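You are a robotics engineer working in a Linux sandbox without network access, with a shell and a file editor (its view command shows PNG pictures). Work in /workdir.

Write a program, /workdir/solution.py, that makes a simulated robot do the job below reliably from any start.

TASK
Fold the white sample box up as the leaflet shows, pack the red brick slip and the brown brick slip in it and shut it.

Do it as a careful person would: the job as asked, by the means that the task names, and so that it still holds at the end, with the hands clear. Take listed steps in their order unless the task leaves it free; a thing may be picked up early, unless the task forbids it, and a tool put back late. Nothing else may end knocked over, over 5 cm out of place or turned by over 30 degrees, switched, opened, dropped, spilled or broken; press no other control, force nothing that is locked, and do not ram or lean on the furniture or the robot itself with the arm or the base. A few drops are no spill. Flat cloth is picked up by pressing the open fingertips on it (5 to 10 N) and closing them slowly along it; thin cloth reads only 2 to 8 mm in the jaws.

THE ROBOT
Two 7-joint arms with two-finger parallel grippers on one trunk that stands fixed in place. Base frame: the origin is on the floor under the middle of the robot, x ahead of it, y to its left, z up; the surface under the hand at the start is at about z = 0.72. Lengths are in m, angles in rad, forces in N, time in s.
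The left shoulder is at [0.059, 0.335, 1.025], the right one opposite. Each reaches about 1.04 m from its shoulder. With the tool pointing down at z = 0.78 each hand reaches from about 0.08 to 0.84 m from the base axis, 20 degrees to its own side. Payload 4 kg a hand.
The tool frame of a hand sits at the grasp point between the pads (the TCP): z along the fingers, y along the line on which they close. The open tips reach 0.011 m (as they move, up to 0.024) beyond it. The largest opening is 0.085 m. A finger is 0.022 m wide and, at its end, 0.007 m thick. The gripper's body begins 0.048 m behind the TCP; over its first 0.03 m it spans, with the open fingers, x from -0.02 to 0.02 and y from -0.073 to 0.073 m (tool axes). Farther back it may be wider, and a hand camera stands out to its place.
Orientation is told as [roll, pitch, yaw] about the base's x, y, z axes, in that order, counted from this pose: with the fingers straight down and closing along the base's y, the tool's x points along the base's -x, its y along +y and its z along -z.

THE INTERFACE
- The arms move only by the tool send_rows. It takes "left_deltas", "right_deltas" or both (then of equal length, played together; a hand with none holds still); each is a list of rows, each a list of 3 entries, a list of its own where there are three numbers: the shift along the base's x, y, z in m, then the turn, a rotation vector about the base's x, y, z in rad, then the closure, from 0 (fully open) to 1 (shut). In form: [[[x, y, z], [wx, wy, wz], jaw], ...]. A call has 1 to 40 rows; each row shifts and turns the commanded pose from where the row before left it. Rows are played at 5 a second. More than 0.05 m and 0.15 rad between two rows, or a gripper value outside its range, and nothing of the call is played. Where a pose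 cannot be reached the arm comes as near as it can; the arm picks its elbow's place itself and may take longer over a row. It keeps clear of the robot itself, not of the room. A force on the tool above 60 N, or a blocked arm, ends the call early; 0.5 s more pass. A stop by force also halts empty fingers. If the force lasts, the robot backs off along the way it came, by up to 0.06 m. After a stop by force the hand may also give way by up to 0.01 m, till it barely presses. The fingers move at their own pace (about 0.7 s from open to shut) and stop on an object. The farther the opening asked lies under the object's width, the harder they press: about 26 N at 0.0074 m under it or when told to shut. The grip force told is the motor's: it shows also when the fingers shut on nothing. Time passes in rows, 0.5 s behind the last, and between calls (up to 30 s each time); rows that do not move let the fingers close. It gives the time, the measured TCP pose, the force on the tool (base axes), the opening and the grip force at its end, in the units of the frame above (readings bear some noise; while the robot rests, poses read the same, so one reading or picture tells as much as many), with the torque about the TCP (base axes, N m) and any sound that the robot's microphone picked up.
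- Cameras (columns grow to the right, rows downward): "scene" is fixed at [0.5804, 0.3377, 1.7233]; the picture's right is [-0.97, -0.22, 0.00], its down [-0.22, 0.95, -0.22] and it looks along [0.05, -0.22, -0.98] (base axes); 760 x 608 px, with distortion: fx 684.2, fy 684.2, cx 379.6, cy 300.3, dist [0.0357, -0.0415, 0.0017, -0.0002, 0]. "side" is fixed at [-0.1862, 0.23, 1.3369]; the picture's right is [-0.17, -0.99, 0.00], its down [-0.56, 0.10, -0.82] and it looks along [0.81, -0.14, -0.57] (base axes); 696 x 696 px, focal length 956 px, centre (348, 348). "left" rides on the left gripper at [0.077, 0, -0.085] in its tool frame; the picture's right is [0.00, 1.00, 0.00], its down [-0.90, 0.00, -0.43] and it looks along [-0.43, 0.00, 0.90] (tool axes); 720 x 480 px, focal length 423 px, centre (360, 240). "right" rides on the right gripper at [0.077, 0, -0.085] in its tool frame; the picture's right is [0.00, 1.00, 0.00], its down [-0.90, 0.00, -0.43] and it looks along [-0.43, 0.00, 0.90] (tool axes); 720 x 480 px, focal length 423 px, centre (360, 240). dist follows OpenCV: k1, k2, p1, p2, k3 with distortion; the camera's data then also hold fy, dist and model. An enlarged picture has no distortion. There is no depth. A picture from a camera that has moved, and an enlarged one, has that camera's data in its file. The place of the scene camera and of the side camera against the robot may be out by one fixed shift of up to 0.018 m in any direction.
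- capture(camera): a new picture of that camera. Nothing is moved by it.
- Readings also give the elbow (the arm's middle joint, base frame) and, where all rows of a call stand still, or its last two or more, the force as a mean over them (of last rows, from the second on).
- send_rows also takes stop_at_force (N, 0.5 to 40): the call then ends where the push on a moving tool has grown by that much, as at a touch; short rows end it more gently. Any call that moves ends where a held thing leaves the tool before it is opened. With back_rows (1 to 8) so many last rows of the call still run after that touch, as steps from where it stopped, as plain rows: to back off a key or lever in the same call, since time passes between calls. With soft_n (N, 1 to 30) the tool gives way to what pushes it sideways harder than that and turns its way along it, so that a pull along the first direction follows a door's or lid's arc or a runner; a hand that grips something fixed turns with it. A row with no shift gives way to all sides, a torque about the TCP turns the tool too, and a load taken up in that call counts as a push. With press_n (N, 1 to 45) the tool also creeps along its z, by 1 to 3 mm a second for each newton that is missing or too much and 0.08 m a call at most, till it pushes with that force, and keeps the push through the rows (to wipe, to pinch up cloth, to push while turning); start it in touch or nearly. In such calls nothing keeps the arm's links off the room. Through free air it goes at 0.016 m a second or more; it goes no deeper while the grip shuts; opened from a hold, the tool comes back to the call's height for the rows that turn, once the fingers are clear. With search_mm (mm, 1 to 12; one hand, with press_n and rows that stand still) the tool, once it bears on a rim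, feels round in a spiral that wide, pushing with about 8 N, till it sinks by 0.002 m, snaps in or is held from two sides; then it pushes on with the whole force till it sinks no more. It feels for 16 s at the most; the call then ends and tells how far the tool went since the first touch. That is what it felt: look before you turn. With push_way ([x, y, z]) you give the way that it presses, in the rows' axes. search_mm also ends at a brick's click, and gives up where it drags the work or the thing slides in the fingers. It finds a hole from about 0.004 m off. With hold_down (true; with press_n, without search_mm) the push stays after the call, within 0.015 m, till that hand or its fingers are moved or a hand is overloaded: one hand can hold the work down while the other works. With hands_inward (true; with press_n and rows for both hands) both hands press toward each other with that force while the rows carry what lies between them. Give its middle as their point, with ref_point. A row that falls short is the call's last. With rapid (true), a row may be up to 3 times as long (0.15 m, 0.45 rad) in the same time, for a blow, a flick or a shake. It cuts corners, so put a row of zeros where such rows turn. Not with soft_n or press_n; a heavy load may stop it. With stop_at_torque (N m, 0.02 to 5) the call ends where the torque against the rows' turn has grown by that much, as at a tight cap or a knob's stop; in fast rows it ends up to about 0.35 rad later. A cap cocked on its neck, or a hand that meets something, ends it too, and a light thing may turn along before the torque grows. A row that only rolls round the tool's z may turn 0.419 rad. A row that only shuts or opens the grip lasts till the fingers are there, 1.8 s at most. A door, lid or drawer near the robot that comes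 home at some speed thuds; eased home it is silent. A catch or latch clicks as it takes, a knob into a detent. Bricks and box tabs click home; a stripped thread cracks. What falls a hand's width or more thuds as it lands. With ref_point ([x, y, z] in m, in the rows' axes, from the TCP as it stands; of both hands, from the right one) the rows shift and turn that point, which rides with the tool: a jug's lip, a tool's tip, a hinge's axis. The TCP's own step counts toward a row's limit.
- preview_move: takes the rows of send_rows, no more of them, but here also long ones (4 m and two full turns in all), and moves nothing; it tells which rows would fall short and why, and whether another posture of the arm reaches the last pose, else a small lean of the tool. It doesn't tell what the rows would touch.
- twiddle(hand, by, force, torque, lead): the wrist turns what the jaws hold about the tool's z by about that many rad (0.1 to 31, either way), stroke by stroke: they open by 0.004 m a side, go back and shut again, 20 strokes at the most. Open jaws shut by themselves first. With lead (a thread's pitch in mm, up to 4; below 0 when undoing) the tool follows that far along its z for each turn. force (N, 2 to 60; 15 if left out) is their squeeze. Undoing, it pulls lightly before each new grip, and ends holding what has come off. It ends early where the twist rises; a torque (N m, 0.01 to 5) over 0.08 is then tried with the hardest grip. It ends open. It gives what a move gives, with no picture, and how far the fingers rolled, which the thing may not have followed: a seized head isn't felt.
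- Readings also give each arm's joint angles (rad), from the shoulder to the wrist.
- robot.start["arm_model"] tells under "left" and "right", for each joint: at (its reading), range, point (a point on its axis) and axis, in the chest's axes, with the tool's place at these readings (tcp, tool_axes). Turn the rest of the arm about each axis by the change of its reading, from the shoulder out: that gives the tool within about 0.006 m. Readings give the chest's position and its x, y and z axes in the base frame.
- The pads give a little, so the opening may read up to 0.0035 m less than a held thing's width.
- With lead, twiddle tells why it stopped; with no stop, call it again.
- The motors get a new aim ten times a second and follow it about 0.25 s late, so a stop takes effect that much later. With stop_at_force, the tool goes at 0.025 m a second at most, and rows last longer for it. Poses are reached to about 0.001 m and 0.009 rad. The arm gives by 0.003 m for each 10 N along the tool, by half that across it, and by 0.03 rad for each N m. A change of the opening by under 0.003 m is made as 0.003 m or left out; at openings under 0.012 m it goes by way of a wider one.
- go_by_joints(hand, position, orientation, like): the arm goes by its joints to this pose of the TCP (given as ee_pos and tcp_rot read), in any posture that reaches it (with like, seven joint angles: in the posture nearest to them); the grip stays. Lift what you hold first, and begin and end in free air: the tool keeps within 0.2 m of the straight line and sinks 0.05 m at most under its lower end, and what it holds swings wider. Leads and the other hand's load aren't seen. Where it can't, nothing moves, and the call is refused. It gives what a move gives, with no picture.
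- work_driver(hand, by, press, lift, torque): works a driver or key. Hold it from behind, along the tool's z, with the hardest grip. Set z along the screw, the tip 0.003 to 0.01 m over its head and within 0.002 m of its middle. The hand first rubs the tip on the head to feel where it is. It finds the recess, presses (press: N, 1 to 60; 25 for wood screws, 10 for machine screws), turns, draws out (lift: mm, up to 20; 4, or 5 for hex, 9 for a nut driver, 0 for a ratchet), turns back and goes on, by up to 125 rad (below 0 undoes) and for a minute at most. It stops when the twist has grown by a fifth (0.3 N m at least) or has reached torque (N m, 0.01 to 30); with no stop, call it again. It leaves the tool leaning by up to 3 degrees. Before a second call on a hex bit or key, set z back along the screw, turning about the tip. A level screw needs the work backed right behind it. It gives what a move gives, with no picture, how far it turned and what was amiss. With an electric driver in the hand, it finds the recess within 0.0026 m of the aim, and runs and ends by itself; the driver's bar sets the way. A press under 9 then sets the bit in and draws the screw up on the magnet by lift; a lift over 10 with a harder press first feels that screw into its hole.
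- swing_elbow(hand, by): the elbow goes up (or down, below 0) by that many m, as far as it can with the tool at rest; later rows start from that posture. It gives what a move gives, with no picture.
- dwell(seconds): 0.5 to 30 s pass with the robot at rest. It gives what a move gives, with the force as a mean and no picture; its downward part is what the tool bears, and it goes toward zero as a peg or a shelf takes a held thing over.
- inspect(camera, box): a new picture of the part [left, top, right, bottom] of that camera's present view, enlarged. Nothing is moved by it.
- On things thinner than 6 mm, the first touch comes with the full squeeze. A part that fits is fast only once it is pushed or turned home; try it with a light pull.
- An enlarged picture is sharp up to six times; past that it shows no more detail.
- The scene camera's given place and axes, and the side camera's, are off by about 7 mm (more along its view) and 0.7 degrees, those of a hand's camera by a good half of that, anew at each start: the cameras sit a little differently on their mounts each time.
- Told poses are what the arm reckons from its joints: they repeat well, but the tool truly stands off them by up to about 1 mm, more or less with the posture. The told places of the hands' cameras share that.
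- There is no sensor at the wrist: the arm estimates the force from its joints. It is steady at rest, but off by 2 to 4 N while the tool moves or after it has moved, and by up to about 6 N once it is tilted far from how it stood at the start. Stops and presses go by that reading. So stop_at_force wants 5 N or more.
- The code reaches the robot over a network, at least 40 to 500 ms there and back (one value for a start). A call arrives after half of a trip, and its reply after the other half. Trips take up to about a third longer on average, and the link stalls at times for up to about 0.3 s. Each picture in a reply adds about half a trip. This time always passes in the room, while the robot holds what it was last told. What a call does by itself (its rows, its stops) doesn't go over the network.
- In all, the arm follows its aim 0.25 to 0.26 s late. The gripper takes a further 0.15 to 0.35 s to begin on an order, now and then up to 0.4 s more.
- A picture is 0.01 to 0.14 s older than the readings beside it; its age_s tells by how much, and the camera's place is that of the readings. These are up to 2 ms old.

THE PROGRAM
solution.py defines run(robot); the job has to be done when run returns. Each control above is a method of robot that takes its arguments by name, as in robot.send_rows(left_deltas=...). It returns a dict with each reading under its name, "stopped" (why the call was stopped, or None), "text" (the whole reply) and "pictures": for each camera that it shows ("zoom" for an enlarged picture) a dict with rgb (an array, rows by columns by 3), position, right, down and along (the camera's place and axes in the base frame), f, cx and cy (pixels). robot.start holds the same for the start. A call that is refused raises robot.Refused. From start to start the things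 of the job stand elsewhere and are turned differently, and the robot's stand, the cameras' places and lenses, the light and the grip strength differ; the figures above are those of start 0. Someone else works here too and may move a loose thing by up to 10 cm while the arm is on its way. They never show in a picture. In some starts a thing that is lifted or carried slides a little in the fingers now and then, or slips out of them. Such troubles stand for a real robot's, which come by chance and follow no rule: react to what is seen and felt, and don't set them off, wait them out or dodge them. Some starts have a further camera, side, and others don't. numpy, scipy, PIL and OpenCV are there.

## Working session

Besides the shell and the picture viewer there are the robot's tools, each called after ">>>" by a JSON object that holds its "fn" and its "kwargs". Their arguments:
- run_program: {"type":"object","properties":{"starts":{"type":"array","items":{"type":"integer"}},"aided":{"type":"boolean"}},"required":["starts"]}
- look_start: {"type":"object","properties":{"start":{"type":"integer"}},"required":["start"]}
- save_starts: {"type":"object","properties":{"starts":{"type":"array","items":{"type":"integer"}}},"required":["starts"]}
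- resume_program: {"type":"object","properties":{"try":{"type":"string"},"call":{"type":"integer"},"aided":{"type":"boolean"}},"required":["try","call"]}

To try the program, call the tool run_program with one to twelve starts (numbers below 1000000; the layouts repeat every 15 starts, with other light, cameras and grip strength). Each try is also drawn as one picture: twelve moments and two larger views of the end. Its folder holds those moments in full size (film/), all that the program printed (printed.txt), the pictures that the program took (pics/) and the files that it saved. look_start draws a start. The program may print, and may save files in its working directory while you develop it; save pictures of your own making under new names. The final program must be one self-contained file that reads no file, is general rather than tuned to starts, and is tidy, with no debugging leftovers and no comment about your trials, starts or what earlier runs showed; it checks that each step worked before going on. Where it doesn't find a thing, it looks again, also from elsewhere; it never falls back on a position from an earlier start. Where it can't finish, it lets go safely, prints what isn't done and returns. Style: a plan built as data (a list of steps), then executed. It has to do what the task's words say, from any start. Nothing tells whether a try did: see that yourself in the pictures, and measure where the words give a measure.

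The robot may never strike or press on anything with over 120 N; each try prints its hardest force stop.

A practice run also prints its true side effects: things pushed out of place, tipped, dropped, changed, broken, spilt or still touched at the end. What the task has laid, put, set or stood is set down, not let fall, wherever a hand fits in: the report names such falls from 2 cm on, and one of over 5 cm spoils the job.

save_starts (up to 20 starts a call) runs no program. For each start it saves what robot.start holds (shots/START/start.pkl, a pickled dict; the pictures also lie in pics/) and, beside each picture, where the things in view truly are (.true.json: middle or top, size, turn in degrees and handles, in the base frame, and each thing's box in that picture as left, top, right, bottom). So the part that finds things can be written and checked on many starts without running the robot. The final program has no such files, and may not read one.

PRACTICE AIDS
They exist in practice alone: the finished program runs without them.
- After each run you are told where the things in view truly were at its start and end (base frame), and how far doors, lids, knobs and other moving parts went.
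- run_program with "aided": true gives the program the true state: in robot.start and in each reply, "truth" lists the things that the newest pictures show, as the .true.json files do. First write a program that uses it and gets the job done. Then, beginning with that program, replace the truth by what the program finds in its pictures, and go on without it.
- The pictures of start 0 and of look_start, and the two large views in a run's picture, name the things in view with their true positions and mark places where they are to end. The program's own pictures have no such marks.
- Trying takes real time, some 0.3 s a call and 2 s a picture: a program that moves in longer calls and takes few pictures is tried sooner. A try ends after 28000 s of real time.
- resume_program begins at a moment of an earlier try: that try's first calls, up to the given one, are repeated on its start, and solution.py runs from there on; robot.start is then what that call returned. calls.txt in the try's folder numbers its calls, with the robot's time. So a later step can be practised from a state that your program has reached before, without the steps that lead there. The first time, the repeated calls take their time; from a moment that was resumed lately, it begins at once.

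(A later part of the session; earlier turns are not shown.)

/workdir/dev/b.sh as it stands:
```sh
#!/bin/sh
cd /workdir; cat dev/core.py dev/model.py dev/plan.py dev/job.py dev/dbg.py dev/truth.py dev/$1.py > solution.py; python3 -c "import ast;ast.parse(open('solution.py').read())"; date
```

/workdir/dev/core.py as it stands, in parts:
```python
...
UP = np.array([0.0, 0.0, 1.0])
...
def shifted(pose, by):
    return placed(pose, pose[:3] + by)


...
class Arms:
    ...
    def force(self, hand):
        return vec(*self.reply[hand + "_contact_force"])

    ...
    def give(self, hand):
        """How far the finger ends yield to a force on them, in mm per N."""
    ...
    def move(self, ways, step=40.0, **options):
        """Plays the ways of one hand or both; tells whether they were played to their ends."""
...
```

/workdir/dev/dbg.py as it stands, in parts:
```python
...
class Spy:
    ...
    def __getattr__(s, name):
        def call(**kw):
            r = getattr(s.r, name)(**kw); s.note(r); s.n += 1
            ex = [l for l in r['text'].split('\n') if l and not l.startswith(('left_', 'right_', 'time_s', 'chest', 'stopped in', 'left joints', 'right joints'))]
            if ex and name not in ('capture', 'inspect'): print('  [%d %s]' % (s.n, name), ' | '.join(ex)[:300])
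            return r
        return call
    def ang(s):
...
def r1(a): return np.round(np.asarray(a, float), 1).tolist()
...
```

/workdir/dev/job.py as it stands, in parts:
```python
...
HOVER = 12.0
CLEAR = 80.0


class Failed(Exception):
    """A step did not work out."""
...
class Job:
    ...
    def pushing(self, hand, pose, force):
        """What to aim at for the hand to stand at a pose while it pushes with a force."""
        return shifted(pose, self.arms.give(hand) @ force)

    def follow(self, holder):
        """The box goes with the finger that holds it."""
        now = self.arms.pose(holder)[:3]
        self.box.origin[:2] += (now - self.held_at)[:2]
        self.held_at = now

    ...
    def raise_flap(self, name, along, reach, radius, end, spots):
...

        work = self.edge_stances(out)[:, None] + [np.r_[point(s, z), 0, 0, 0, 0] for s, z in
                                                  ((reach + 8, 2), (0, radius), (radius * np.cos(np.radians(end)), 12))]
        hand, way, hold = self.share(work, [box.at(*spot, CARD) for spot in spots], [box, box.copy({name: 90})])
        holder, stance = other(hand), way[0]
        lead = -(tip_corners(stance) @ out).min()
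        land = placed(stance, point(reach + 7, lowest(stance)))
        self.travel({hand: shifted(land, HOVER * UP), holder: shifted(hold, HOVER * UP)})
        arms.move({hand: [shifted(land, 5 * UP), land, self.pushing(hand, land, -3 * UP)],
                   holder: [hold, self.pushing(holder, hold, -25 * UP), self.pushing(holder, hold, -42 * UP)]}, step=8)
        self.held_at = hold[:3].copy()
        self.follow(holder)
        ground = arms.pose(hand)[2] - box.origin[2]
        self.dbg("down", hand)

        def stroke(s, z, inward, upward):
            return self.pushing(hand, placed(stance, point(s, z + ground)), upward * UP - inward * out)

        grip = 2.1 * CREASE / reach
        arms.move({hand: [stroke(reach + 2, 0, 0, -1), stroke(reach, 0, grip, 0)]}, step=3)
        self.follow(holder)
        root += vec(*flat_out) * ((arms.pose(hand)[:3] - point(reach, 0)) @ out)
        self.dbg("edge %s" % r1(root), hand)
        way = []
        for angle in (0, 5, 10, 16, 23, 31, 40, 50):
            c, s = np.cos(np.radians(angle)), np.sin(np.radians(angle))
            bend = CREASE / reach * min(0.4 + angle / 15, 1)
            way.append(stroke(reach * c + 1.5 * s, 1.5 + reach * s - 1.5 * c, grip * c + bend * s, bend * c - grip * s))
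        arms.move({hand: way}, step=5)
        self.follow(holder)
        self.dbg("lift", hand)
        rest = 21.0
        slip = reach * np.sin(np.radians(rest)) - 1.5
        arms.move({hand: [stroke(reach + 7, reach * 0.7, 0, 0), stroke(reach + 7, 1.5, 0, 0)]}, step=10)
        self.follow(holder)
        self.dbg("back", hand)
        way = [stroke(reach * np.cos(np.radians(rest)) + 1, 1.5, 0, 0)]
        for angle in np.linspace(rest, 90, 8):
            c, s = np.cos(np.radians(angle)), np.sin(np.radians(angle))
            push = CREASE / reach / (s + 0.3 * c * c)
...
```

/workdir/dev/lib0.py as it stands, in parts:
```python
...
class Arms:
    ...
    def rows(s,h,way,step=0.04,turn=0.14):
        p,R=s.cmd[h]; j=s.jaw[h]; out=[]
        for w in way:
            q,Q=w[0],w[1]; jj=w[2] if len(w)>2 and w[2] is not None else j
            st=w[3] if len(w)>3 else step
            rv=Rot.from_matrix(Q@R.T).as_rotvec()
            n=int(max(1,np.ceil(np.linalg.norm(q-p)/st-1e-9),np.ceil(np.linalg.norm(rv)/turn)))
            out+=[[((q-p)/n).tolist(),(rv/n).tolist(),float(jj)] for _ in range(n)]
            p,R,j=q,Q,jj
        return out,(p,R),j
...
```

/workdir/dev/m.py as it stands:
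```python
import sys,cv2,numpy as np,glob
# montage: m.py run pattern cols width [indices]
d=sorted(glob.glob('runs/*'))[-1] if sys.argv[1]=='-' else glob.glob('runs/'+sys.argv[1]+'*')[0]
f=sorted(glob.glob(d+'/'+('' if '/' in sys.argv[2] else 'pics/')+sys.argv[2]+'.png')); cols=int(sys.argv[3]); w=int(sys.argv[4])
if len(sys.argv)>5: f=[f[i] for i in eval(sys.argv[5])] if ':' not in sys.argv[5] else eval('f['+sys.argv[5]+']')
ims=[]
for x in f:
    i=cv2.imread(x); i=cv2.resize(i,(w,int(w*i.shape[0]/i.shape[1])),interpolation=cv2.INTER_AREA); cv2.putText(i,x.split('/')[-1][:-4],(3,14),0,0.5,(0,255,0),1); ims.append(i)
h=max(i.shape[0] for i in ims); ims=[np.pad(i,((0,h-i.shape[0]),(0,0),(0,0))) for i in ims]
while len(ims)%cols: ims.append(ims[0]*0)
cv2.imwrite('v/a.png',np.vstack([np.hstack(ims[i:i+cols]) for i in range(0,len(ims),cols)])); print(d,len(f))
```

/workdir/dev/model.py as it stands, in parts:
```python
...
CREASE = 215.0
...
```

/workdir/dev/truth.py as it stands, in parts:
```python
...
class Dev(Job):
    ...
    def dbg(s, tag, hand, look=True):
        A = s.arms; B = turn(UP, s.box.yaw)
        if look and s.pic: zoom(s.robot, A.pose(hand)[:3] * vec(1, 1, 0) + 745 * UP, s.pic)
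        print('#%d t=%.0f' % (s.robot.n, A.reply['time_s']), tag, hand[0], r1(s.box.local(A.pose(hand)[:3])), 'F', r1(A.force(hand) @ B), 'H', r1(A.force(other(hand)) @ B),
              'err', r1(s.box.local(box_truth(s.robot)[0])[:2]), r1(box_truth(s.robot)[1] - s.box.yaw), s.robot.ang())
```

>>> {"fn": "run_program", "kwargs": {"starts": [0], "aided": true}}

```text
start 0: the program ran to its end; ended at 50 s after 28 calls; force stops 0; side effects: none; picture: runs/018_start0/film.png
truly, at the start (base frame, m): white sample box middle [0.588, 0.101, 0.721], turned -33.0 degrees; red brick slip middle [0.321, 0.01, 0.73], turned -124.0 degrees; white sample box inside top [0.589, 0.103, 0.723], turned -33.0 degrees; brown brick slip middle [0.49, -0.16, 0.73], turned 125.0 degrees; white sample box inner wall middle [0.512, -0.016, 0.721], turned to 0.0 degrees (shut 90.0, open 0.0); white sample box wall top middle [0.525, 0.003, 0.721], turned to 0.0 degrees (shut 90.0, open 0.0); white sample box right front ear middle [0.621, -0.033, 0.721], turned to 0.0 degrees (shut 90.0, open 0.0); white sample box front wall middle [0.537, 0.022, 0.721], turned to -0.0 degrees (shut 90.0, open 0.0); white sample box left front ear middle [0.452, 0.076, 0.721], turned to 0.0 degrees (shut 90.0, open 0.0); white sample box right side middle [0.673, 0.046, 0.721], turned to 0.0 degrees (shut 90.0, open 0.0); white sample box left back ear middle [0.554, 0.234, 0.721], turned to 0.0 degrees (shut 90.0, open 0.0); white sample box left side middle [0.503, 0.156, 0.721], turned to 0.0 degrees (shut 90.0, open 0.0); white sample box left lid wing middle [0.612, 0.306, 0.721], turned to 0.0 degrees (shut 90.0, open 0.0); white sample box back wall middle [0.639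, 0.18, 0.721], turned to -0.0 degrees (shut 90.0, open 0.0); leaflet middle [0.879, -0.05, 0.853], turned -144.0 degrees; white sample box lid middle [0.687, 0.254, 0.721], turned to 0.0 degrees (shut 90.0, open 0.0)
truly, at the end (base frame, m): white sample box middle [0.588, 0.102, 0.721], turned -33.0 degrees; red brick slip middle [0.321, 0.01, 0.73], turned -124.0 degrees; white sample box inside top [0.589, 0.103, 0.723], turned -33.0 degrees; brown brick slip middle [0.49, -0.16, 0.73], turned 125.0 degrees; white sample box right side middle [0.661, 0.054, 0.74], turned to 70.6 degrees (shut 90.0, open 0.0); white sample box left side middle [0.503, 0.157, 0.722], turned to 0.6 degrees (shut 90.0, open 0.0); white sample box back wall middle [0.639, 0.18, 0.722], turned to 0.0 degrees (shut 90.0, open 0.0); white sample box right front ear middle [0.61, -0.026, 0.74], turned to -0.7 degrees (shut 90.0, open 0.0); white sample box left back ear middle [0.554, 0.234, 0.722], turned to 0.1 degrees (shut 90.0, open 0.0); white sample box front wall middle [0.537, 0.023, 0.722], turned to 0.0 degrees (shut 90.0, open 0.0); white sample box right back ear middle [0.712, 0.132, 0.74], turned to -0.8 degrees (shut 90.0, open 0.0); white sample box left front ear middle [0.451, 0.077, 0.722], turned to -0.0 degrees (shut 90.0, open 0.0); white sample box wall top middle [0.524, 0.004, 0.722], turned to -0.0 degrees (shut 90.0, open 0.0); white sample box inner wall middle [0.512, -0.015, 0.722], turned to -0.0 degrees (shut 90.0, open 0.0); white sample box lid middle [0.687, 0.254, 0.722], turned to -0.0 degrees (shut 90.0, open 0.0); white sample box left lid wing middle [0.611, 0.306, 0.722], turned to -0.0 degrees (shut 90.0, open 0.0)
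truly, parts that move: white sample box inner wall turns from 90 (shut) to 0 (open) degrees: 0 at the start, 0 to 0 on the way, -0 at the end; white sample box wall top turns from 90 (shut) to 0 (open) degrees: 0 at the start, 0 to 0 on the way, -0 at the end; white sample box right front ear turns from 90 (shut) to 0 (open) degrees: 0 at the start, -4.7 to 0 on the way, -0.7 at the end; white sample box front wall turns from 90 (shut) to 0 (open) degrees: -0 at the start, -0 to -0 on the way, 0 at the end; white sample box left front ear turns from 90 (shut) to 0 (open) degrees: 0 at the start, 0 to 0 on the way, -0 at the end; white sample box right side turns from 90 (shut) to 0 (open) degrees: 0 at the start, 0 to 137.1 on the way, 70.6 at the end; white sample box left back ear turns from 90 (shut) to 0 (open) degrees: 0 at the start, 0 to 0.1 on the way, 0.1 at the end; white sample box left side turns from 90 (shut) to 0 (open) degrees: 0 at the start, 0 to 0.7 on the way, 0.6 at the end
  share left [-140.0, 0.0, 2.0] [10.1, 17.3, -33.0, 0.0] hold [25.0, -0.0, 9.9] [-0.0, -32.0, -60.0, 0.0] room 34.4
  travel room 45.0 legs 3
#3 t=11 down l [-141.0, 0.5, 1.5] F [-1.2, -0.3, 0.3] H [1.1, 1.2, 43.3] err [-0.3, 0.3] 0.0 
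#5 t=12 edge [-80.5, 0.0] l [-131.0, 0.4, 2.1] F [-10.0, 0.5, -1.0] H [1.2, 1.3, 43.4] err [-0.3, 0.3] 0.0 
#7 t=15 lift l [-111.9, 1.8, 32.0] F [-1.2, 0.4, 0.3] H [1.1, 1.3, 43.5] err [-0.4, 0.4] 0.0 
#9 t=17 back l [-138.9, -0.0, 3.2] F [0.0, 0.7, 0.3] H [1.1, 0.9, 43.8] err [-0.4, 0.4] 0.0 
#11 t=21 over l [-70.9, 0.7, 19.5] F [-1.1, 0.1, 0.7] H [1.1, 1.0, 43.7] err [-0.4, 0.4] 0.0 
#14 t=25 done l [-115.6, 1.2, 51.9] F [-0.7, 0.3, -0.9] H [2.0, -1.7, 1.4] err [-0.4, 0.4] 0.0 
  share right [140.0, -0.0, 2.0] [-10.1, -17.3, 147.0, 0.0] hold [-25.0, 0.0, 9.9] [0.0, 32.0, 120.0, 0.0] room 34.4
  travel room 46.6 legs 3
#17 t=35 down r [138.8, 0.2, 2.4] F [1.2, -0.6, 3.7] H [2.5, -1.0, 38.6] err [-0.5, 0.8] 0.0 
#19 t=37 edge [81.4, 0.0] r [131.9, -1.0, 2.6] F [13.1, -1.3, 1.3] H [1.9, -0.9, 39.2] err [-0.5, 0.8] 0.0 
#21 t=40 lift r [105.1, -0.3, 25.2] F [1.6, 0.1, 0.1] H [1.7, -1.2, 39.0] err [-0.1, 0.8] 0.0 rs=6
#23 t=42 back r [138.4, 0.2, 4.1] F [0.5, -1.9, 1.5] H [1.8, -1.0, 39.0] err [-0.0, 0.7] 0.0 rs=6
#25 t=46 over r [73.1, 0.9, 23.1] F [7.4, 1.8, 8.0] H [1.3, -1.1, 39.1] err [-0.4, 1.5] 0.0 rbe=-5 rfe=-5 rs=137
#28 t=50 done r [116.0, 0.9, 53.5] F [0.0, 0.9, 0.8] H [-0.6, 0.2, 0.3] err [-0.4, 1.5] 0.0 rbe=-1 rs=71
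```

```bash
cd /workdir; python3 dev/m.py - '*zoom' 6 300
```

```text
runs/018_start0 12
```

View /workdir/v/a.png

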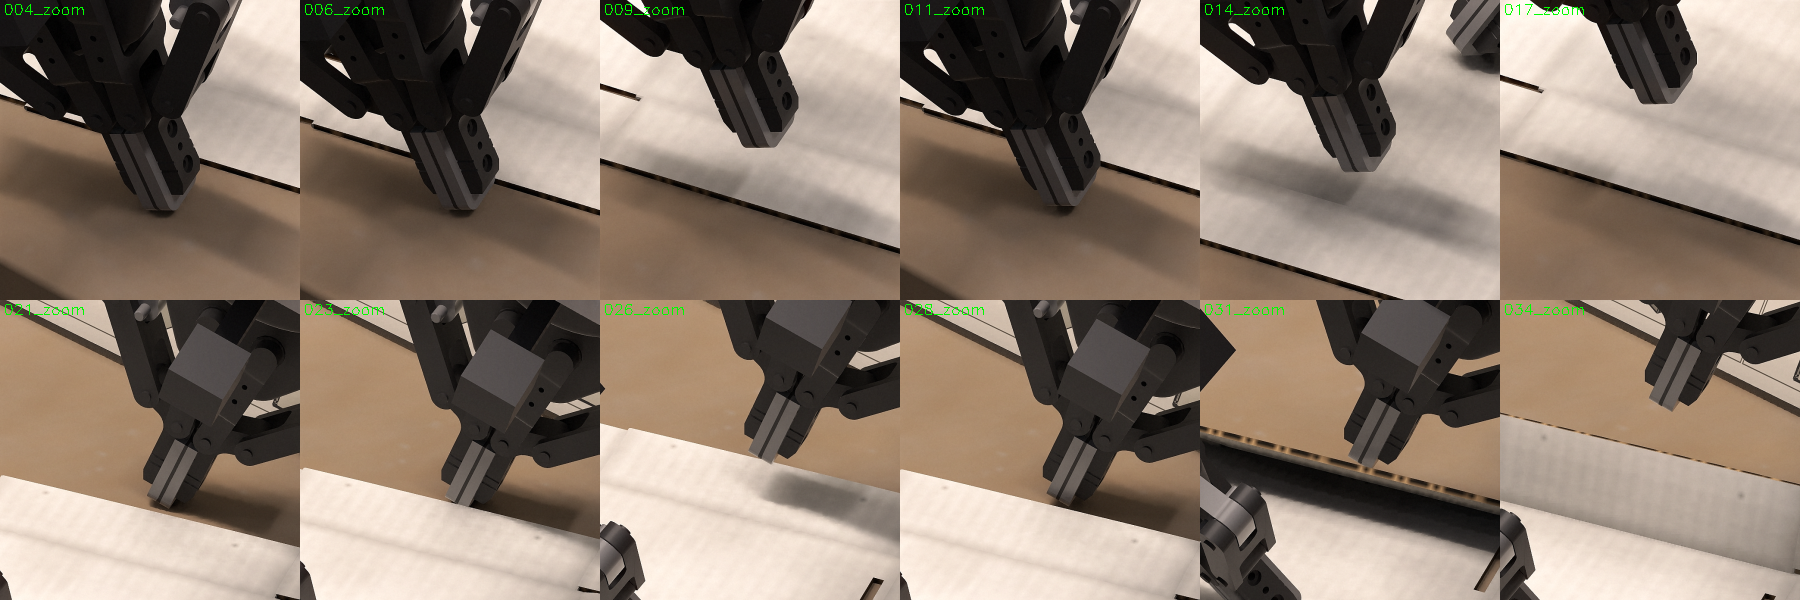

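```bash
cd /workdir; python3 - <<'E'
s=open('dev/job.py').read()
s=s.replace("self.pushing(hand, land, -3 * UP)]","self.pushing(hand, land, -6 * UP)]")
s=s.replace("""        grip = 2.1 * CREASE / reach
        arms.move({hand: [stroke(reach + 2, 0, 0, -1), stroke(reach, 0, grip, 0)]}, step=3)
""","""        grip = 20.0
        brace = self.pushing(holder, hold, 7 * out - 42 * UP)
        arms.move({hand: [stroke(reach + 1, 0, 2, -4), stroke(reach, 0, grip, -3)], holder: [arms.aim[holder], brace]}, step=4)
""")
s=s.replace("""        arms.move({hand: way}, step=5)
        self.follow(holder)
        self.dbg("lift", hand)
""","""        for w in way:
            arms.move({hand: [w]}, step=5)
            self.follow(holder)
            self.dbg("lift", hand)
""")
open('dev/job.py','w').write(s)
E
dev/b.sh e2
```

```text
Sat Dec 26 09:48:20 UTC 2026
```

>>> {"fn": "run_program", "kwargs": {"starts": [0], "aided": true}}

```text
start 0: the program ran to its end; ended at 58 s after 56 calls; force stops 0; side effects: none; picture: runs/019_start0/film.png
truly, at the start (base frame, m): white sample box middle [0.588, 0.101, 0.721], turned -33.0 degrees; red brick slip middle [0.321, 0.01, 0.73], turned -124.0 degrees; white sample box inside top [0.589, 0.103, 0.723], turned -33.0 degrees; brown brick slip middle [0.49, -0.16, 0.73], turned 125.0 degrees; white sample box inner wall middle [0.512, -0.016, 0.721], turned to 0.0 degrees (shut 90.0, open 0.0); white sample box wall top middle [0.525, 0.003, 0.721], turned to 0.0 degrees (shut 90.0, open 0.0); white sample box right front ear middle [0.621, -0.033, 0.721], turned to 0.0 degrees (shut 90.0, open 0.0); white sample box front wall middle [0.537, 0.022, 0.721], turned to -0.0 degrees (shut 90.0, open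 0.0); white sample box left front ear middle [0.452, 0.076, 0.721], turned to 0.0 degrees (shut 90.0, open 0.0); white sample box right side middle [0.673, 0.046, 0.721], turned to 0.0 degrees (shut 90.0, open 0.0); white sample box left back ear middle [0.554, 0.234, 0.721], turned to 0.0 degrees (shut 90.0, open 0.0); white sample box left side middle [0.503, 0.156, 0.721], turned to 0.0 degrees (shut 90.0, open 0.0); white sample box left lid wing middle [0.612, 0.306, 0.721], turned to 0.0 degrees (shut 90.0, open 0.0); white sample box back wall middle [0.639, 0.18, 0.721], turned to -0.0 degrees (shut 90.0, open 0.0); leaflet middle [0.879, -0.05, 0.853], turned -144.0 degrees; white sample box lid middle [0.687, 0.254, 0.721], turned to 0.0 degrees (shut 90.0, open 0.0)
truly, at the end (base frame, m): white sample box middle [0.599, 0.096, 0.721], turned -33.0 degrees; red brick slip middle [0.321, 0.01, 0.73], turned -124.0 degrees; white sample box inside top [0.6, 0.097, 0.723], turned -33.0 degrees; brown brick slip middle [0.49, -0.16, 0.73], turned 125.0 degrees; white sample box left side middle [0.514, 0.152, 0.722], turned to 1.3 degrees (shut 90.0, open 0.0); white sample box right side middle [0.683, 0.04, 0.722], turned to 0.0 degrees (shut 90.0, open 0.0); white sample box back wall middle [0.65, 0.174, 0.722], turned to 0.0 degrees (shut 90.0, open 0.0); white sample box left back ear middle [0.566, 0.229, 0.722], turned to 0.1 degrees (shut 90.0, open 0.0); white sample box right front ear middle [0.63, -0.039, 0.722], turned to 0.0 degrees (shut 90.0, open 0.0); white sample box front wall middle [0.547, 0.018, 0.722], turned to 0.0 degrees (shut 90.0, open 0.0); white sample box left front ear middle [0.462, 0.072, 0.722], turned to 0.0 degrees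 (shut 90.0, open 0.0); white sample box right back ear middle [0.734, 0.118, 0.722], turned to 0.2 degrees (shut 90.0, open 0.0); white sample box wall top middle [0.534, -0.001, 0.722], turned to -0.0 degrees (shut 90.0, open 0.0); white sample box inner wall middle [0.522, -0.02, 0.722], turned to -0.0 degrees (shut 90.0, open 0.0); white sample box lid middle [0.699, 0.248, 0.722], turned to -0.0 degrees (shut 90.0, open 0.0); white sample box left lid wing middle [0.624, 0.301, 0.722], turned to -0.0 degrees (shut 90.0, open 0.0)
truly, parts that move: white sample box inner wall turns from 90 (shut) to 0 (open) degrees: 0 at the start, 0 to 0 on the way, -0 at the end; white sample box wall top turns from 90 (shut) to 0 (open) degrees: 0 at the start, 0 to 0 on the way, -0 at the end; white sample box right front ear turns from 90 (shut) to 0 (open) degrees: 0 at the start, 0 to 0 on the way, 0 at the end; white sample box front wall turns from 90 (shut) to 0 (open) degrees: -0 at the start, -0 to -0 on the way, 0 at the end; white sample box left front ear turns from 90 (shut) to 0 (open) degrees: 0 at the start, 0 to 0 on the way, 0 at the end; white sample box right side turns from 90 (shut) to 0 (open) degrees: 0 at the start, -0.1 to 0.1 on the way, 0 at the end; white sample box left back ear turns from 90 (shut) to 0 (open) degrees: 0 at the start, 0 to 0.1 on the way, 0.1 at the end; white sample box left side turns from 90 (shut) to 0 (open) degrees: 0 at the start, 0 to 1.8 on the way, 1.3 at the end
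] 0.0 ls=1
  [20 send_rows] stops so far: 1
#21 t=20 lift l [-109.7, 1.9, 29.0] F [-1.0, 0.3, -1.2] H [1.2, 0.5, 5.6] err [10.4, 1.7] 0.0 ls=1
  [22 send_rows] stops so far: 1
#23 t=22 back l [-138.0, -0.0, 1.5] F [-0.8, -0.8, 1.5] H [1.1, 0.5, 5.7] err [10.4, 1.7] 0.0 ls=1
  [24 send_rows] stops so far: 1
#25 t=26 over l [-69.4, 0.5, 18.3] F [-0.7, 0.3, 0.9] H [1.1, 0.5, 5.6] err [10.4, 1.7] 0.0 ls=1
  [26 send_rows] stops so far: 1
  [27 send_rows] stops so far: 1
#28 t=29 done l [-114.8, -0.4, 51.4] F [0.4, 1.2, 0.6] H [1.4, -0.3, 0.0] err [10.5, 1.6] 0.0 ls=1
  share right [140.0, -0.0, 2.0] [-10.1, -17.3, 147.0, 0.0] hold [-25.0, 0.0, 9.9] [0.0, 32.0, 120.0, 0.0] room 34.4
  travel room 46.0 legs 3
  [29 send_rows] stops so far: 1
  [30 send_rows] stops so far: 1
#31 t=38 down r [140.3, -1.0, 4.2] F [1.2, 0.0, 9.0] H [2.0, 0.4, 39.1] err [11.2, 1.1] 0.0 ls=1
  [32 send_rows] stops so far: 1
#33 t=40 edge [65.2, 0.0] r [115.7, 2.9, 4.5] F [7.4, -1.4, 6.6] H [-2.4, -0.7, 39.3] err [11.2, 1.1] 0.0 ls=1
  [34 send_rows] stops so far: 1
#35 t=42 lift r [97.6, 4.1, 5.3] F [4.5, -1.5, 3.5] H [-2.4, -0.6, 39.6] err [11.2, 1.1] 0.0 ls=1
  [36 send_rows] stops so far: 1
#37 t=44 lift r [93.3, 3.7, 5.0] F [1.7, -0.9, 3.5] H [-2.1, -0.6, 39.2] err [11.1, 1.1] 0.0 ls=1
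  [38 send_rows] stops so far: 1
#39 t=44 lift r [93.5, 3.5, 7.0] F [1.8, 0.2, 1.0] H [-2.3, -0.5, 39.4] err [11.1, 1.1] 0.0 ls=1
  [40 send_rows] stops so far: 1
#41 t=45 lift r [92.4, 2.8, 9.0] F [1.6, -0.4, 1.1] H [-2.2, -0.7, 39.6] err [11.1, 1.1] 0.0 ls=1
  [42 send_rows] stops so far: 1
#43 t=46 lift r [89.3, 1.5, 11.2] F [1.9, 1.3, 0.1] H [-2.3, -0.7, 39.5] err [11.1, 1.1] 0.0 ls=1
  [44 send_rows] stops so far: 1
#45 t=47 lift r [88.3, 0.2, 13.9] F [1.3, 1.0, 0.9] H [-2.2, -0.7, 39.4] err [11.1, 1.1] 0.0 ls=1
  [46 send_rows] stops so far: 1
#47 t=48 lift r [85.2, -0.8, 16.2] F [1.5, 1.0, 0.8] H [-2.2, -0.6, 39.3] err [11.1, 1.1] 0.0 ls=1
  [48 send_rows] stops so far: 1
#49 t=49 lift r [82.0, -2.9, 18.5] F [2.0, 2.1, 1.6] H [-2.1, -0.6, 39.5] err [11.2, 1.1] 0.0 ls=1
  [50 send_rows] stops so far: 1
#51 t=51 back r [122.5, 0.2, 5.3] F [0.1, -0.0, 2.0] H [-2.1, -0.6, 39.3] err [11.1, 1.1] 0.0 ls=1
  [52 send_rows] stops so far: 1
#53 t=55 over r [49.7, -1.2, 16.0] F [2.8, 0.4, 2.0] H [-2.2, -0.7, 39.5] err [11.1, 1.1] 0.0 ls=1
  [54 send_rows] stops so far: 1
  [55 send_rows] stops so far: 1
#56 t=58 done r [100.1, 0.4, 54.1] F [-0.6, 0.1, -0.5] H [-0.8, -0.4, -0.6] err [11.2, 1.1] 0.0 ls=1
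```

```bash
cd /workdir; head -24 runs/019_start0/printed.txt | cut -c1-260; head -12 runs/019_start0/calls.txt | cut -c1-300
```

```text
  share left [-140.0, 0.0, 2.0] [10.1, 17.3, -33.0, 0.0] hold [25.0, -0.0, 9.9] [-0.0, -32.0, -60.0, 0.0] room 34.4
  travel room 45.0 legs 3
#3 t=10 down l [-140.0, 0.5, 1.2] F [-0.2, 1.8, 4.0] H [0.7, 0.9, 43.7] err [0.2, 0.6] 0.0 
  [4 send_rows] stops so far: 1
#5 t=13 edge [-80.5, 0.0] l [-131.0, 1.1, 1.3] F [-1.2, 0.2, 0.5] H [-0.4, 0.1, 4.7] err [-0.0, 0.4] 0.0 
  [6 send_rows] stops so far: 1
#7 t=14 lift l [-120.1, 2.1, 5.2] F [-4.2, -0.7, -0.2] H [1.6, 1.0, 5.3] err [10.6, 1.8] 0.0 ls=2
  [8 send_rows] stops so far: 1
#9 t=15 lift l [-117.4, 1.8, 9.5] F [-0.3, 0.3, 0.3] H [1.4, 0.8, 5.4] err [10.2, 1.3] 0.0 ls=1
  [10 send_rows] stops so far: 1
#11 t=16 lift l [-117.2, 2.5, 12.6] F [-0.9, -0.0, 0.6] H [1.3, 0.7, 5.6] err [10.3, 1.4] 0.0 ls=1
  [12 send_rows] stops so far: 1
#13 t=17 lift l [-116.2, 2.0, 16.1] F [-2.1, 0.1, -0.1] H [1.3, 0.6, 5.6] err [10.3, 1.4] 0.0 ls=1
  [14 send_rows] stops so far: 1
#15 t=18 lift l [-115.7, 2.5, 19.2] F [-1.5, 0.6, -0.7] H [1.4, 0.6, 5.6] err [10.3, 1.4] 0.0 ls=1
  [16 send_rows] stops so far: 1
#17 t=18 lift l [-114.3, 2.7, 22.2] F [-1.1, 0.1, 0.7] H [1.3, 0.5, 5.7] err [10.3, 1.4] 0.0 ls=1
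  [18 send_rows] stops so far: 1
#19 t=19 lift l [-112.5, 1.7, 25.5] F [-0.6, 0.6, 0.4] H [1.2, 0.5, 5.7] err [10.3, 1.4] 0.0 ls=1
  [20 send_rows] stops so far: 1
#21 t=20 lift l [-109.7, 1.9, 29.0] F [-1.0, 0.3, -1.2] H [1.2, 0.5, 5.6] err [10.4, 1.7] 0.0 ls=1
  [22 send_rows] stops so far: 1
#23 t=22 back l [-138.0, -0.0, 1.5] F [-0.8, -0.8, 1.5] H [1.1, 0.5, 5.7] err [10.4, 1.7] 0.0 ls=1
  [24 send_rows] stops so far: 1
1 8.4 s send_rows
2 10.5 s send_rows
3 10.6 s inspect
4 12.9 s send_rows
5 12.9 s inspect
6 14.1 s send_rows
7 14.2 s inspect
8 15.0 s send_rows
9 15.0 s inspect
10 15.8 s send_rows
11 15.8 s inspect
12 16.6 s send_rows
```

```bash
cd /workdir; python3 - <<'E'
s=open('dev/dbg.py').read()
s=s.replace("'stopped in', 'left joints'","'stops so far', 'left joints'")
s=s.replace("            return r\n        return call","            if r.get('stopped'): print('  STOPPED', r['stopped'])\n            return r\n        return call")
open('dev/dbg.py','w').write(s)
s=open('dev/job.py').read()
s=s.replace("""        arms.move({hand: [stroke(reach + 1, 0, 2, -4), stroke(reach, 0, grip, -3)], holder: [arms.aim[holder], brace]}, step=4)
""","""        print(r1(arms.aim[holder] - hold), r1(brace - hold))
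        arms.move({holder: [brace]}, step=4)
        self.dbg("brace", hand)
        if not arms.move({hand: [stroke(reach + 1, 0, 2, -4), stroke(reach, 0, grip, -3)]}, step=4) or arms.force(holder)[2] < 20:
            raise Failed()
""")
open('dev/job.py','w').write(s)
E
dev/b.sh e2
```

```text
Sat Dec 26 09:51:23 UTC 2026
```

>>> {"fn": "run_program", "kwargs": {"starts": [0], "aided": true}}

```text
start 0: the program crashed; ended at 14 s after 6 calls; force stops 0; side effects: samples is still touched; samples left side is still touched; picture: runs/020_start0/film.png
truly, at the start (base frame, m): white sample box middle [0.588, 0.101, 0.721], turned -33.0 degrees; red brick slip middle [0.321, 0.01, 0.73], turned -124.0 degrees; white sample box inside top [0.589, 0.103, 0.723], turned -33.0 degrees; brown brick slip middle [0.49, -0.16, 0.73], turned 125.0 degrees; white sample box inner wall middle [0.512, -0.016, 0.721], turned to 0.0 degrees (shut 90.0, open 0.0); white sample box wall top middle [0.525, 0.003, 0.721], turned to 0.0 degrees (shut 90.0, open 0.0); white sample box right front ear middle [0.621, -0.033, 0.721], turned to 0.0 degrees (shut 90.0, open 0.0); white sample box front wall middle [0.537, 0.022, 0.721], turned to -0.0 degrees (shut 90.0, open 0.0); white sample box left front ear middle [0.452, 0.076, 0.721], turned to 0.0 degrees (shut 90.0, open 0.0); white sample box right side middle [0.673, 0.046, 0.721], turned to 0.0 degrees (shut 90.0, open 0.0); white sample box left back ear middle [0.554, 0.234, 0.721], turned to 0.0 degrees (shut 90.0, open 0.0); white sample box left side middle [0.503, 0.156, 0.721], turned to 0.0 degrees (shut 90.0, open 0.0); white sample box left lid wing middle [0.612, 0.306, 0.721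], turned to 0.0 degrees (shut 90.0, open 0.0); white sample box back wall middle [0.639, 0.18, 0.721], turned to -0.0 degrees (shut 90.0, open 0.0); leaflet middle [0.879, -0.05, 0.853], turned -144.0 degrees; white sample box lid middle [0.687, 0.254, 0.721], turned to 0.0 degrees (shut 90.0, open 0.0)
truly, at the end (base frame, m): white sample box middle [0.597, 0.096, 0.721], turned -34.0 degrees; red brick slip middle [0.321, 0.01, 0.73], turned -124.0 degrees; white sample box inside top [0.598, 0.098, 0.723], turned -34.0 degrees; brown brick slip middle [0.49, -0.16, 0.73], turned 125.0 degrees; white sample box left side middle [0.513, 0.152, 0.722], turned to 0.5 degrees (shut 90.0, open 0.0); white sample box right side middle [0.682, 0.041, 0.722], turned to 0.1 degrees (shut 90.0, open 0.0); white sample box front wall middle [0.546, 0.018, 0.722], turned to 0.0 degrees (shut 90.0, open 0.0); white sample box left back ear middle [0.565, 0.23, 0.722], turned to 0.1 degrees (shut 90.0, open 0.0); white sample box left front ear middle [0.461, 0.073, 0.722], turned to 0.0 degrees (shut 90.0, open 0.0); white sample box wall top middle [0.533, -0.001, 0.722], turned to -0.0 degrees (shut 90.0, open 0.0); white sample box back wall middle [0.649, 0.175, 0.721], turned to 0.0 degrees (shut 90.0, open 0.0); white sample box right front ear middle [0.629, -0.038, 0.722], turned to 0.0 degrees (shut 90.0, open 0.0); white sample box inner wall middle [0.521, -0.02, 0.722], turned to -0.0 degrees (shut 90.0, open 0.0); white sample box right back ear middle [0.733, 0.118, 0.722], turned to 0.1 degrees (shut 90.0, open 0.0); white sample box left lid wing middle [0.623, 0.301, 0.722], turned to 0.0 degrees (shut 90.0, open 0.0); white sample box lid middle [0.698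, 0.248, 0.722], turned to 0.0 degrees (shut 90.0, open 0.0)
truly, parts that move: white sample box inner wall turns from 90 (shut) to 0 (open) degrees: 0 at the start, 0 to 0 on the way, -0 at the end; white sample box wall top turns from 90 (shut) to 0 (open) degrees: 0 at the start, 0 to 0 on the way, -0 at the end; white sample box right front ear turns from 90 (shut) to 0 (open) degrees: 0 at the start, 0 to 0 on the way, 0 at the end; white sample box front wall turns from 90 (shut) to 0 (open) degrees: -0 at the start, -0 to -0 on the way, 0 at the end; white sample box left front ear turns from 90 (shut) to 0 (open) degrees: 0 at the start, 0 to 0 on the way, 0 at the end; white sample box right side turns from 90 (shut) to 0 (open) degrees: 0 at the start, 0 to 0.1 on the way, 0.1 at the end; white sample box left back ear turns from 90 (shut) to 0 (open) degrees: 0 at the start, 0 to 0.1 on the way, 0.1 at the end; white sample box left side turns from 90 (shut) to 0 (open) degrees: 0 at the start, 0 to 0.5 on the way, 0.5 at the end
  share left [-140.0, 0.0, 2.0] [10.1, 17.3, -33.0, 0.0] hold [25.0, -0.0, 9.9] [-0.0, -32.0, -60.0, 0.0] room 34.4
  travel room 45.0 legs 3
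#3 t=11 down l [-140.3, -0.2, 1.2] F [-0.8, 1.2, 3.6] H [1.3, 2.2, 42.7] err [-0.1, 0.5] 0.0 
[-11.9, -8.8, -36.9, 0.0, 0.0, 0.0, 0.0] [-19.2, -3.3, -37.4, 0.0, 0.0, 0.0, 0.0]
  [4 send_rows] stopped in row 3 (right hand): the arm was blocked; the commanded pose is now the measured one
  STOPPED stopped in row 3 (right hand): the arm was blocked; the commanded pose is now the measured one
#5 t=12 brace l [-140.8, -0.3, 1.4] F [-0.6, 1.4, 0.7] H [1.1, 0.9, 3.0] err [-0.1, 0.5] 0.0 
Traceback (most recent call last):
  File "solution.py", line 557, in run
    J.raise_flap(name, (0, 0), 39.5, 27, 140, [(-k * x, y) for x in (0, 25) for y in (0,)])
    ~~~~~~~~~~~~^^^^^^^^^^^^^^^^^^^^^^^^^^^^^^^^^^^^^^^^^^^^^^^^^^^^^^^^^^^^^^^^^^^^^^^^^^^
  File "solution.py", line 461, in raise_flap
    raise Failed()
<run_path>.Failed
```

```bash
cd /workdir; python3 - <<'E'
s=open('dev/job.py').read()
a=s.index("        brace = self.pushing(holder"); b=s.index("        self.follow(holder)\n        root +=")
s=s[:a]+"""        arms.move({hand: [stroke(reach + 1, 0, 2, -4), stroke(reach, 0, grip, -3)]}, step=4)
"""+s[b:]
s=s.replace("holder: [hold, self.pushing(holder, hold, -25 * UP), self.pushing(holder, hold, -42 * UP)]}","holder: [hold, self.pushing(holder, hold, -20 * UP), self.pushing(holder, hold, 6 * out - 42 * UP)]}")
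s=s.replace("""        return shifted(pose, self.arms.give(hand) @ force)""","""        offset = self.arms.give(hand) @ force
        return shifted(pose, offset * min(1, MOST_OFFSET / max(np.linalg.norm(offset), 1)))""")
s=s.replace("CLEAR = 80.0\n","CLEAR = 80.0\nMOST_OFFSET = 33.0\n")
open('dev/job.py','w').write(s)
E
dev/b.sh e2
```

```text
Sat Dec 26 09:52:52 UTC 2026
```

>>> {"fn": "run_program", "kwargs": {"starts": [0], "aided": true}}

```text
start 0: the program ran to its end; ended at 58 s after 56 calls; force stops 0; side effects: none; picture: runs/021_start0/film.png
truly, at the start (base frame, m): white sample box middle [0.588, 0.101, 0.721], turned -33.0 degrees; red brick slip middle [0.321, 0.01, 0.73], turned -124.0 degrees; white sample box inside top [0.589, 0.103, 0.723], turned -33.0 degrees; brown brick slip middle [0.49, -0.16, 0.73], turned 125.0 degrees; white sample box inner wall middle [0.512, -0.016, 0.721], turned to 0.0 degrees (shut 90.0, open 0.0); white sample box wall top middle [0.525, 0.003, 0.721], turned to 0.0 degrees (shut 90.0, open 0.0); white sample box right front ear middle [0.621, -0.033, 0.721], turned to 0.0 degrees (shut 90.0, open 0.0); white sample box front wall middle [0.537, 0.022, 0.721], turned to -0.0 degrees (shut 90.0, open 0.0); white sample box left front ear middle [0.452, 0.076, 0.721], turned to 0.0 degrees (shut 90.0, open 0.0); white sample box right side middle [0.673, 0.046, 0.721], turned to 0.0 degrees (shut 90.0, open 0.0); white sample box left back ear middle [0.554, 0.234, 0.721], turned to 0.0 degrees (shut 90.0, open 0.0); white sample box left side middle [0.503, 0.156, 0.721], turned to 0.0 degrees (shut 90.0, open 0.0); white sample box left lid wing middle [0.612, 0.306, 0.721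], turned to 0.0 degrees (shut 90.0, open 0.0); white sample box back wall middle [0.639, 0.18, 0.721], turned to -0.0 degrees (shut 90.0, open 0.0); leaflet middle [0.879, -0.05, 0.853], turned -144.0 degrees; white sample box lid middle [0.687, 0.254, 0.721], turned to 0.0 degrees (shut 90.0, open 0.0)
truly, at the end (base frame, m): white sample box middle [0.588, 0.101, 0.721], turned -33.0 degrees; red brick slip middle [0.321, 0.01, 0.73], turned -124.0 degrees; white sample box inside top [0.589, 0.103, 0.723], turned -33.0 degrees; brown brick slip middle [0.49, -0.16, 0.73], turned 125.0 degrees; white sample box left side middle [0.515, 0.15, 0.74], turned to 69.7 degrees (shut 90.0, open 0.0); white sample box right side middle [0.662, 0.053, 0.74], turned to 70.3 degrees (shut 90.0, open 0.0); white sample box back wall middle [0.64, 0.18, 0.722], turned to 0.0 degrees (shut 90.0, open 0.0); white sample box left back ear middle [0.566, 0.227, 0.74], turned to -0.6 degrees (shut 90.0, open 0.0); white sample box right front ear middle [0.61, -0.027, 0.74], turned to -0.8 degrees (shut 90.0, open 0.0); white sample box front wall middle [0.537, 0.023, 0.722], turned to 0.0 degrees (shut 90.0, open 0.0); white sample box right back ear middle [0.713, 0.13, 0.74], turned to -0.8 degrees (shut 90.0, open 0.0); white sample box left front ear middle [0.462, 0.07, 0.74], turned to -0.6 degrees (shut 90.0, open 0.0); white sample box wall top middle [0.524, 0.004, 0.722], turned to -0.0 degrees (shut 90.0, open 0.0); white sample box inner wall middle [0.512, -0.015, 0.722], turned to -0.0 degrees (shut 90.0, open 0.0); white sample box lid middle [0.688, 0.254, 0.722], turned to -0.0 degrees (shut 90.0, open 0.0); white sample box left lid wing middle [0.613, 0.306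, 0.722], turned to -0.0 degrees (shut 90.0, open 0.0)
truly, parts that move: white sample box inner wall turns from 90 (shut) to 0 (open) degrees: 0 at the start, 0 to 0 on the way, -0 at the end; white sample box wall top turns from 90 (shut) to 0 (open) degrees: 0 at the start, 0 to 0 on the way, -0 at the end; white sample box right front ear turns from 90 (shut) to 0 (open) degrees: 0 at the start, -4.1 to 0 on the way, -0.8 at the end; white sample box front wall turns from 90 (shut) to 0 (open) degrees: -0 at the start, -0 to -0 on the way, 0 at the end; white sample box left front ear turns from 90 (shut) to 0 (open) degrees: 0 at the start, -4.7 to 0 on the way, -0.6 at the end; white sample box right side turns from 90 (shut) to 0 (open) degrees: 0 at the start, 0 to 136.7 on the way, 70.3 at the end; white sample box left back ear turns from 90 (shut) to 0 (open) degrees: 0 at the start, -4.7 to 0.1 on the way, -0.6 at the end; white sample box left side turns from 90 (shut) to 0 (open) degrees: 0 at the start, 0 to 137.1 on the way, 69.7 at the end
.8] err [0.3, -0.2] 0.0 ls=6
#11 t=15 lift l [-129.7, 0.3, 8.7] F [-19.3, -0.6, -0.6] H [7.0, 3.2, 33.8] err [0.3, -0.1] 0.0 ls=11
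#13 t=16 lift l [-129.4, 0.5, 11.8] F [-17.8, -0.5, -0.9] H [7.1, 3.2, 34.0] err [0.1, -0.1] 0.0 ls=16
#15 t=17 lift l [-127.8, 0.2, 15.7] F [-16.5, 0.5, 0.0] H [7.1, 3.2, 33.8] err [0.0, -0.2] 0.0 ls=22
#17 t=18 lift l [-114.7, 1.9, 21.9] F [-0.2, 0.9, 0.4] H [7.0, 3.0, 34.0] err [0.0, -0.1] 0.0 ls=7
#19 t=19 lift l [-112.5, 1.9, 26.6] F [-0.4, 0.1, -0.2] H [7.0, 2.9, 34.1] err [0.1, -0.2] 0.0 ls=7
#21 t=20 lift l [-110.0, 1.7, 29.8] F [-0.5, 0.5, 1.1] H [6.9, 2.8, 34.1] err [0.1, -0.2] 0.0 ls=7
#23 t=22 back l [-137.9, -0.7, 2.9] F [-1.1, 0.1, 0.3] H [6.8, 2.7, 34.2] err [0.2, -0.1] 0.0 ls=7
#25 t=26 over l [-71.8, 0.2, 22.1] F [-6.5, 0.9, 6.6] H [7.0, 2.8, 34.1] err [0.1, -0.0] 0.0 lbe=-5 lfe=-5 ls=137
#28 t=29 done l [-114.4, -0.1, 52.1] F [-0.8, -0.1, 0.6] H [1.8, -0.2, 1.1] err [0.1, 0.0] 0.0 ls=70
  share right [140.0, -0.0, 2.0] [-10.1, -17.3, 147.0, 0.0] hold [-25.0, 0.0, 9.9] [0.0, 32.0, 120.0, 0.0] room 34.4
  travel room 45.4 legs 3
#31 t=38 down r [139.5, 0.2, 2.4] F [0.7, 0.2, 5.9] H [-3.0, -1.3, 37.6] err [0.2, 0.9] 0.0 ls=70
#33 t=40 edge [81.8, 0.0] r [132.3, -0.7, 2.3] F [21.0, -2.6, 6.4] H [-3.3, -1.5, 38.2] err [0.2, 0.9] 0.0 ls=70
#35 t=41 lift r [132.3, -0.7, 2.5] F [20.4, -2.6, 1.1] H [-4.2, -1.5, 38.3] err [0.4, 0.8] 0.0 ls=70
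#37 t=42 lift r [131.8, -0.6, 6.1] F [20.0, -2.9, -0.2] H [-4.5, -1.4, 38.5] err [-0.7, 1.1] 0.0 ls=70 rs=6
#39 t=43 lift r [131.4, -0.5, 7.9] F [20.1, -2.5, 0.0] H [-4.9, -1.5, 38.8] err [-0.6, 1.1] 0.0 ls=70 rs=8
#41 t=44 lift r [131.2, -0.5, 10.8] F [20.0, 0.0, 0.2] H [-5.1, -1.4, 39.1] err [-0.2, 1.1] 0.0 ls=70 rs=12
#43 t=45 lift r [130.1, -0.8, 14.9] F [20.9, 2.4, 1.6] H [-5.5, -1.5, 38.5] err [0.1, 1.0] 0.0 ls=70 rs=19
#45 t=46 lift r [128.0, -0.9, 19.8] F [20.5, 1.6, 3.3] H [-5.8, -1.6, 39.0] err [0.2, 1.0] 0.0 ls=70 rs=26
#47 t=46 lift r [125.2, -0.8, 24.4] F [20.8, 3.1, 6.3] H [-6.0, -1.5, 39.0] err [0.3, 1.1] 0.0 ls=70 rs=35
#49 t=47 lift r [120.3, -1.0, 30.7] F [17.9, 2.3, 9.6] H [-5.9, -1.3, 38.9] err [-0.4, 0.6] 0.0 ls=70 rs=46
#51 t=50 back r [140.1, -0.5, 3.9] F [0.2, 1.0, 3.4] H [-5.5, -1.6, 38.8] err [-0.4, 0.5] 0.0 ls=70 rs=20
#53 t=54 over r [73.5, 0.7, 23.4] F [6.3, 1.5, 7.5] H [-5.6, -1.5, 38.8] err [0.4, 1.0] 0.0 ls=70 rbe=-4 rfe=-4 rs=137
#56 t=58 done r [117.7, 1.3, 53.0] F [1.8, -0.9, -0.1] H [0.3, -0.9, -1.5] err [-0.5, 0.5] 0.0 ls=70 rbe=-1 rfe=-1 rs=70
```

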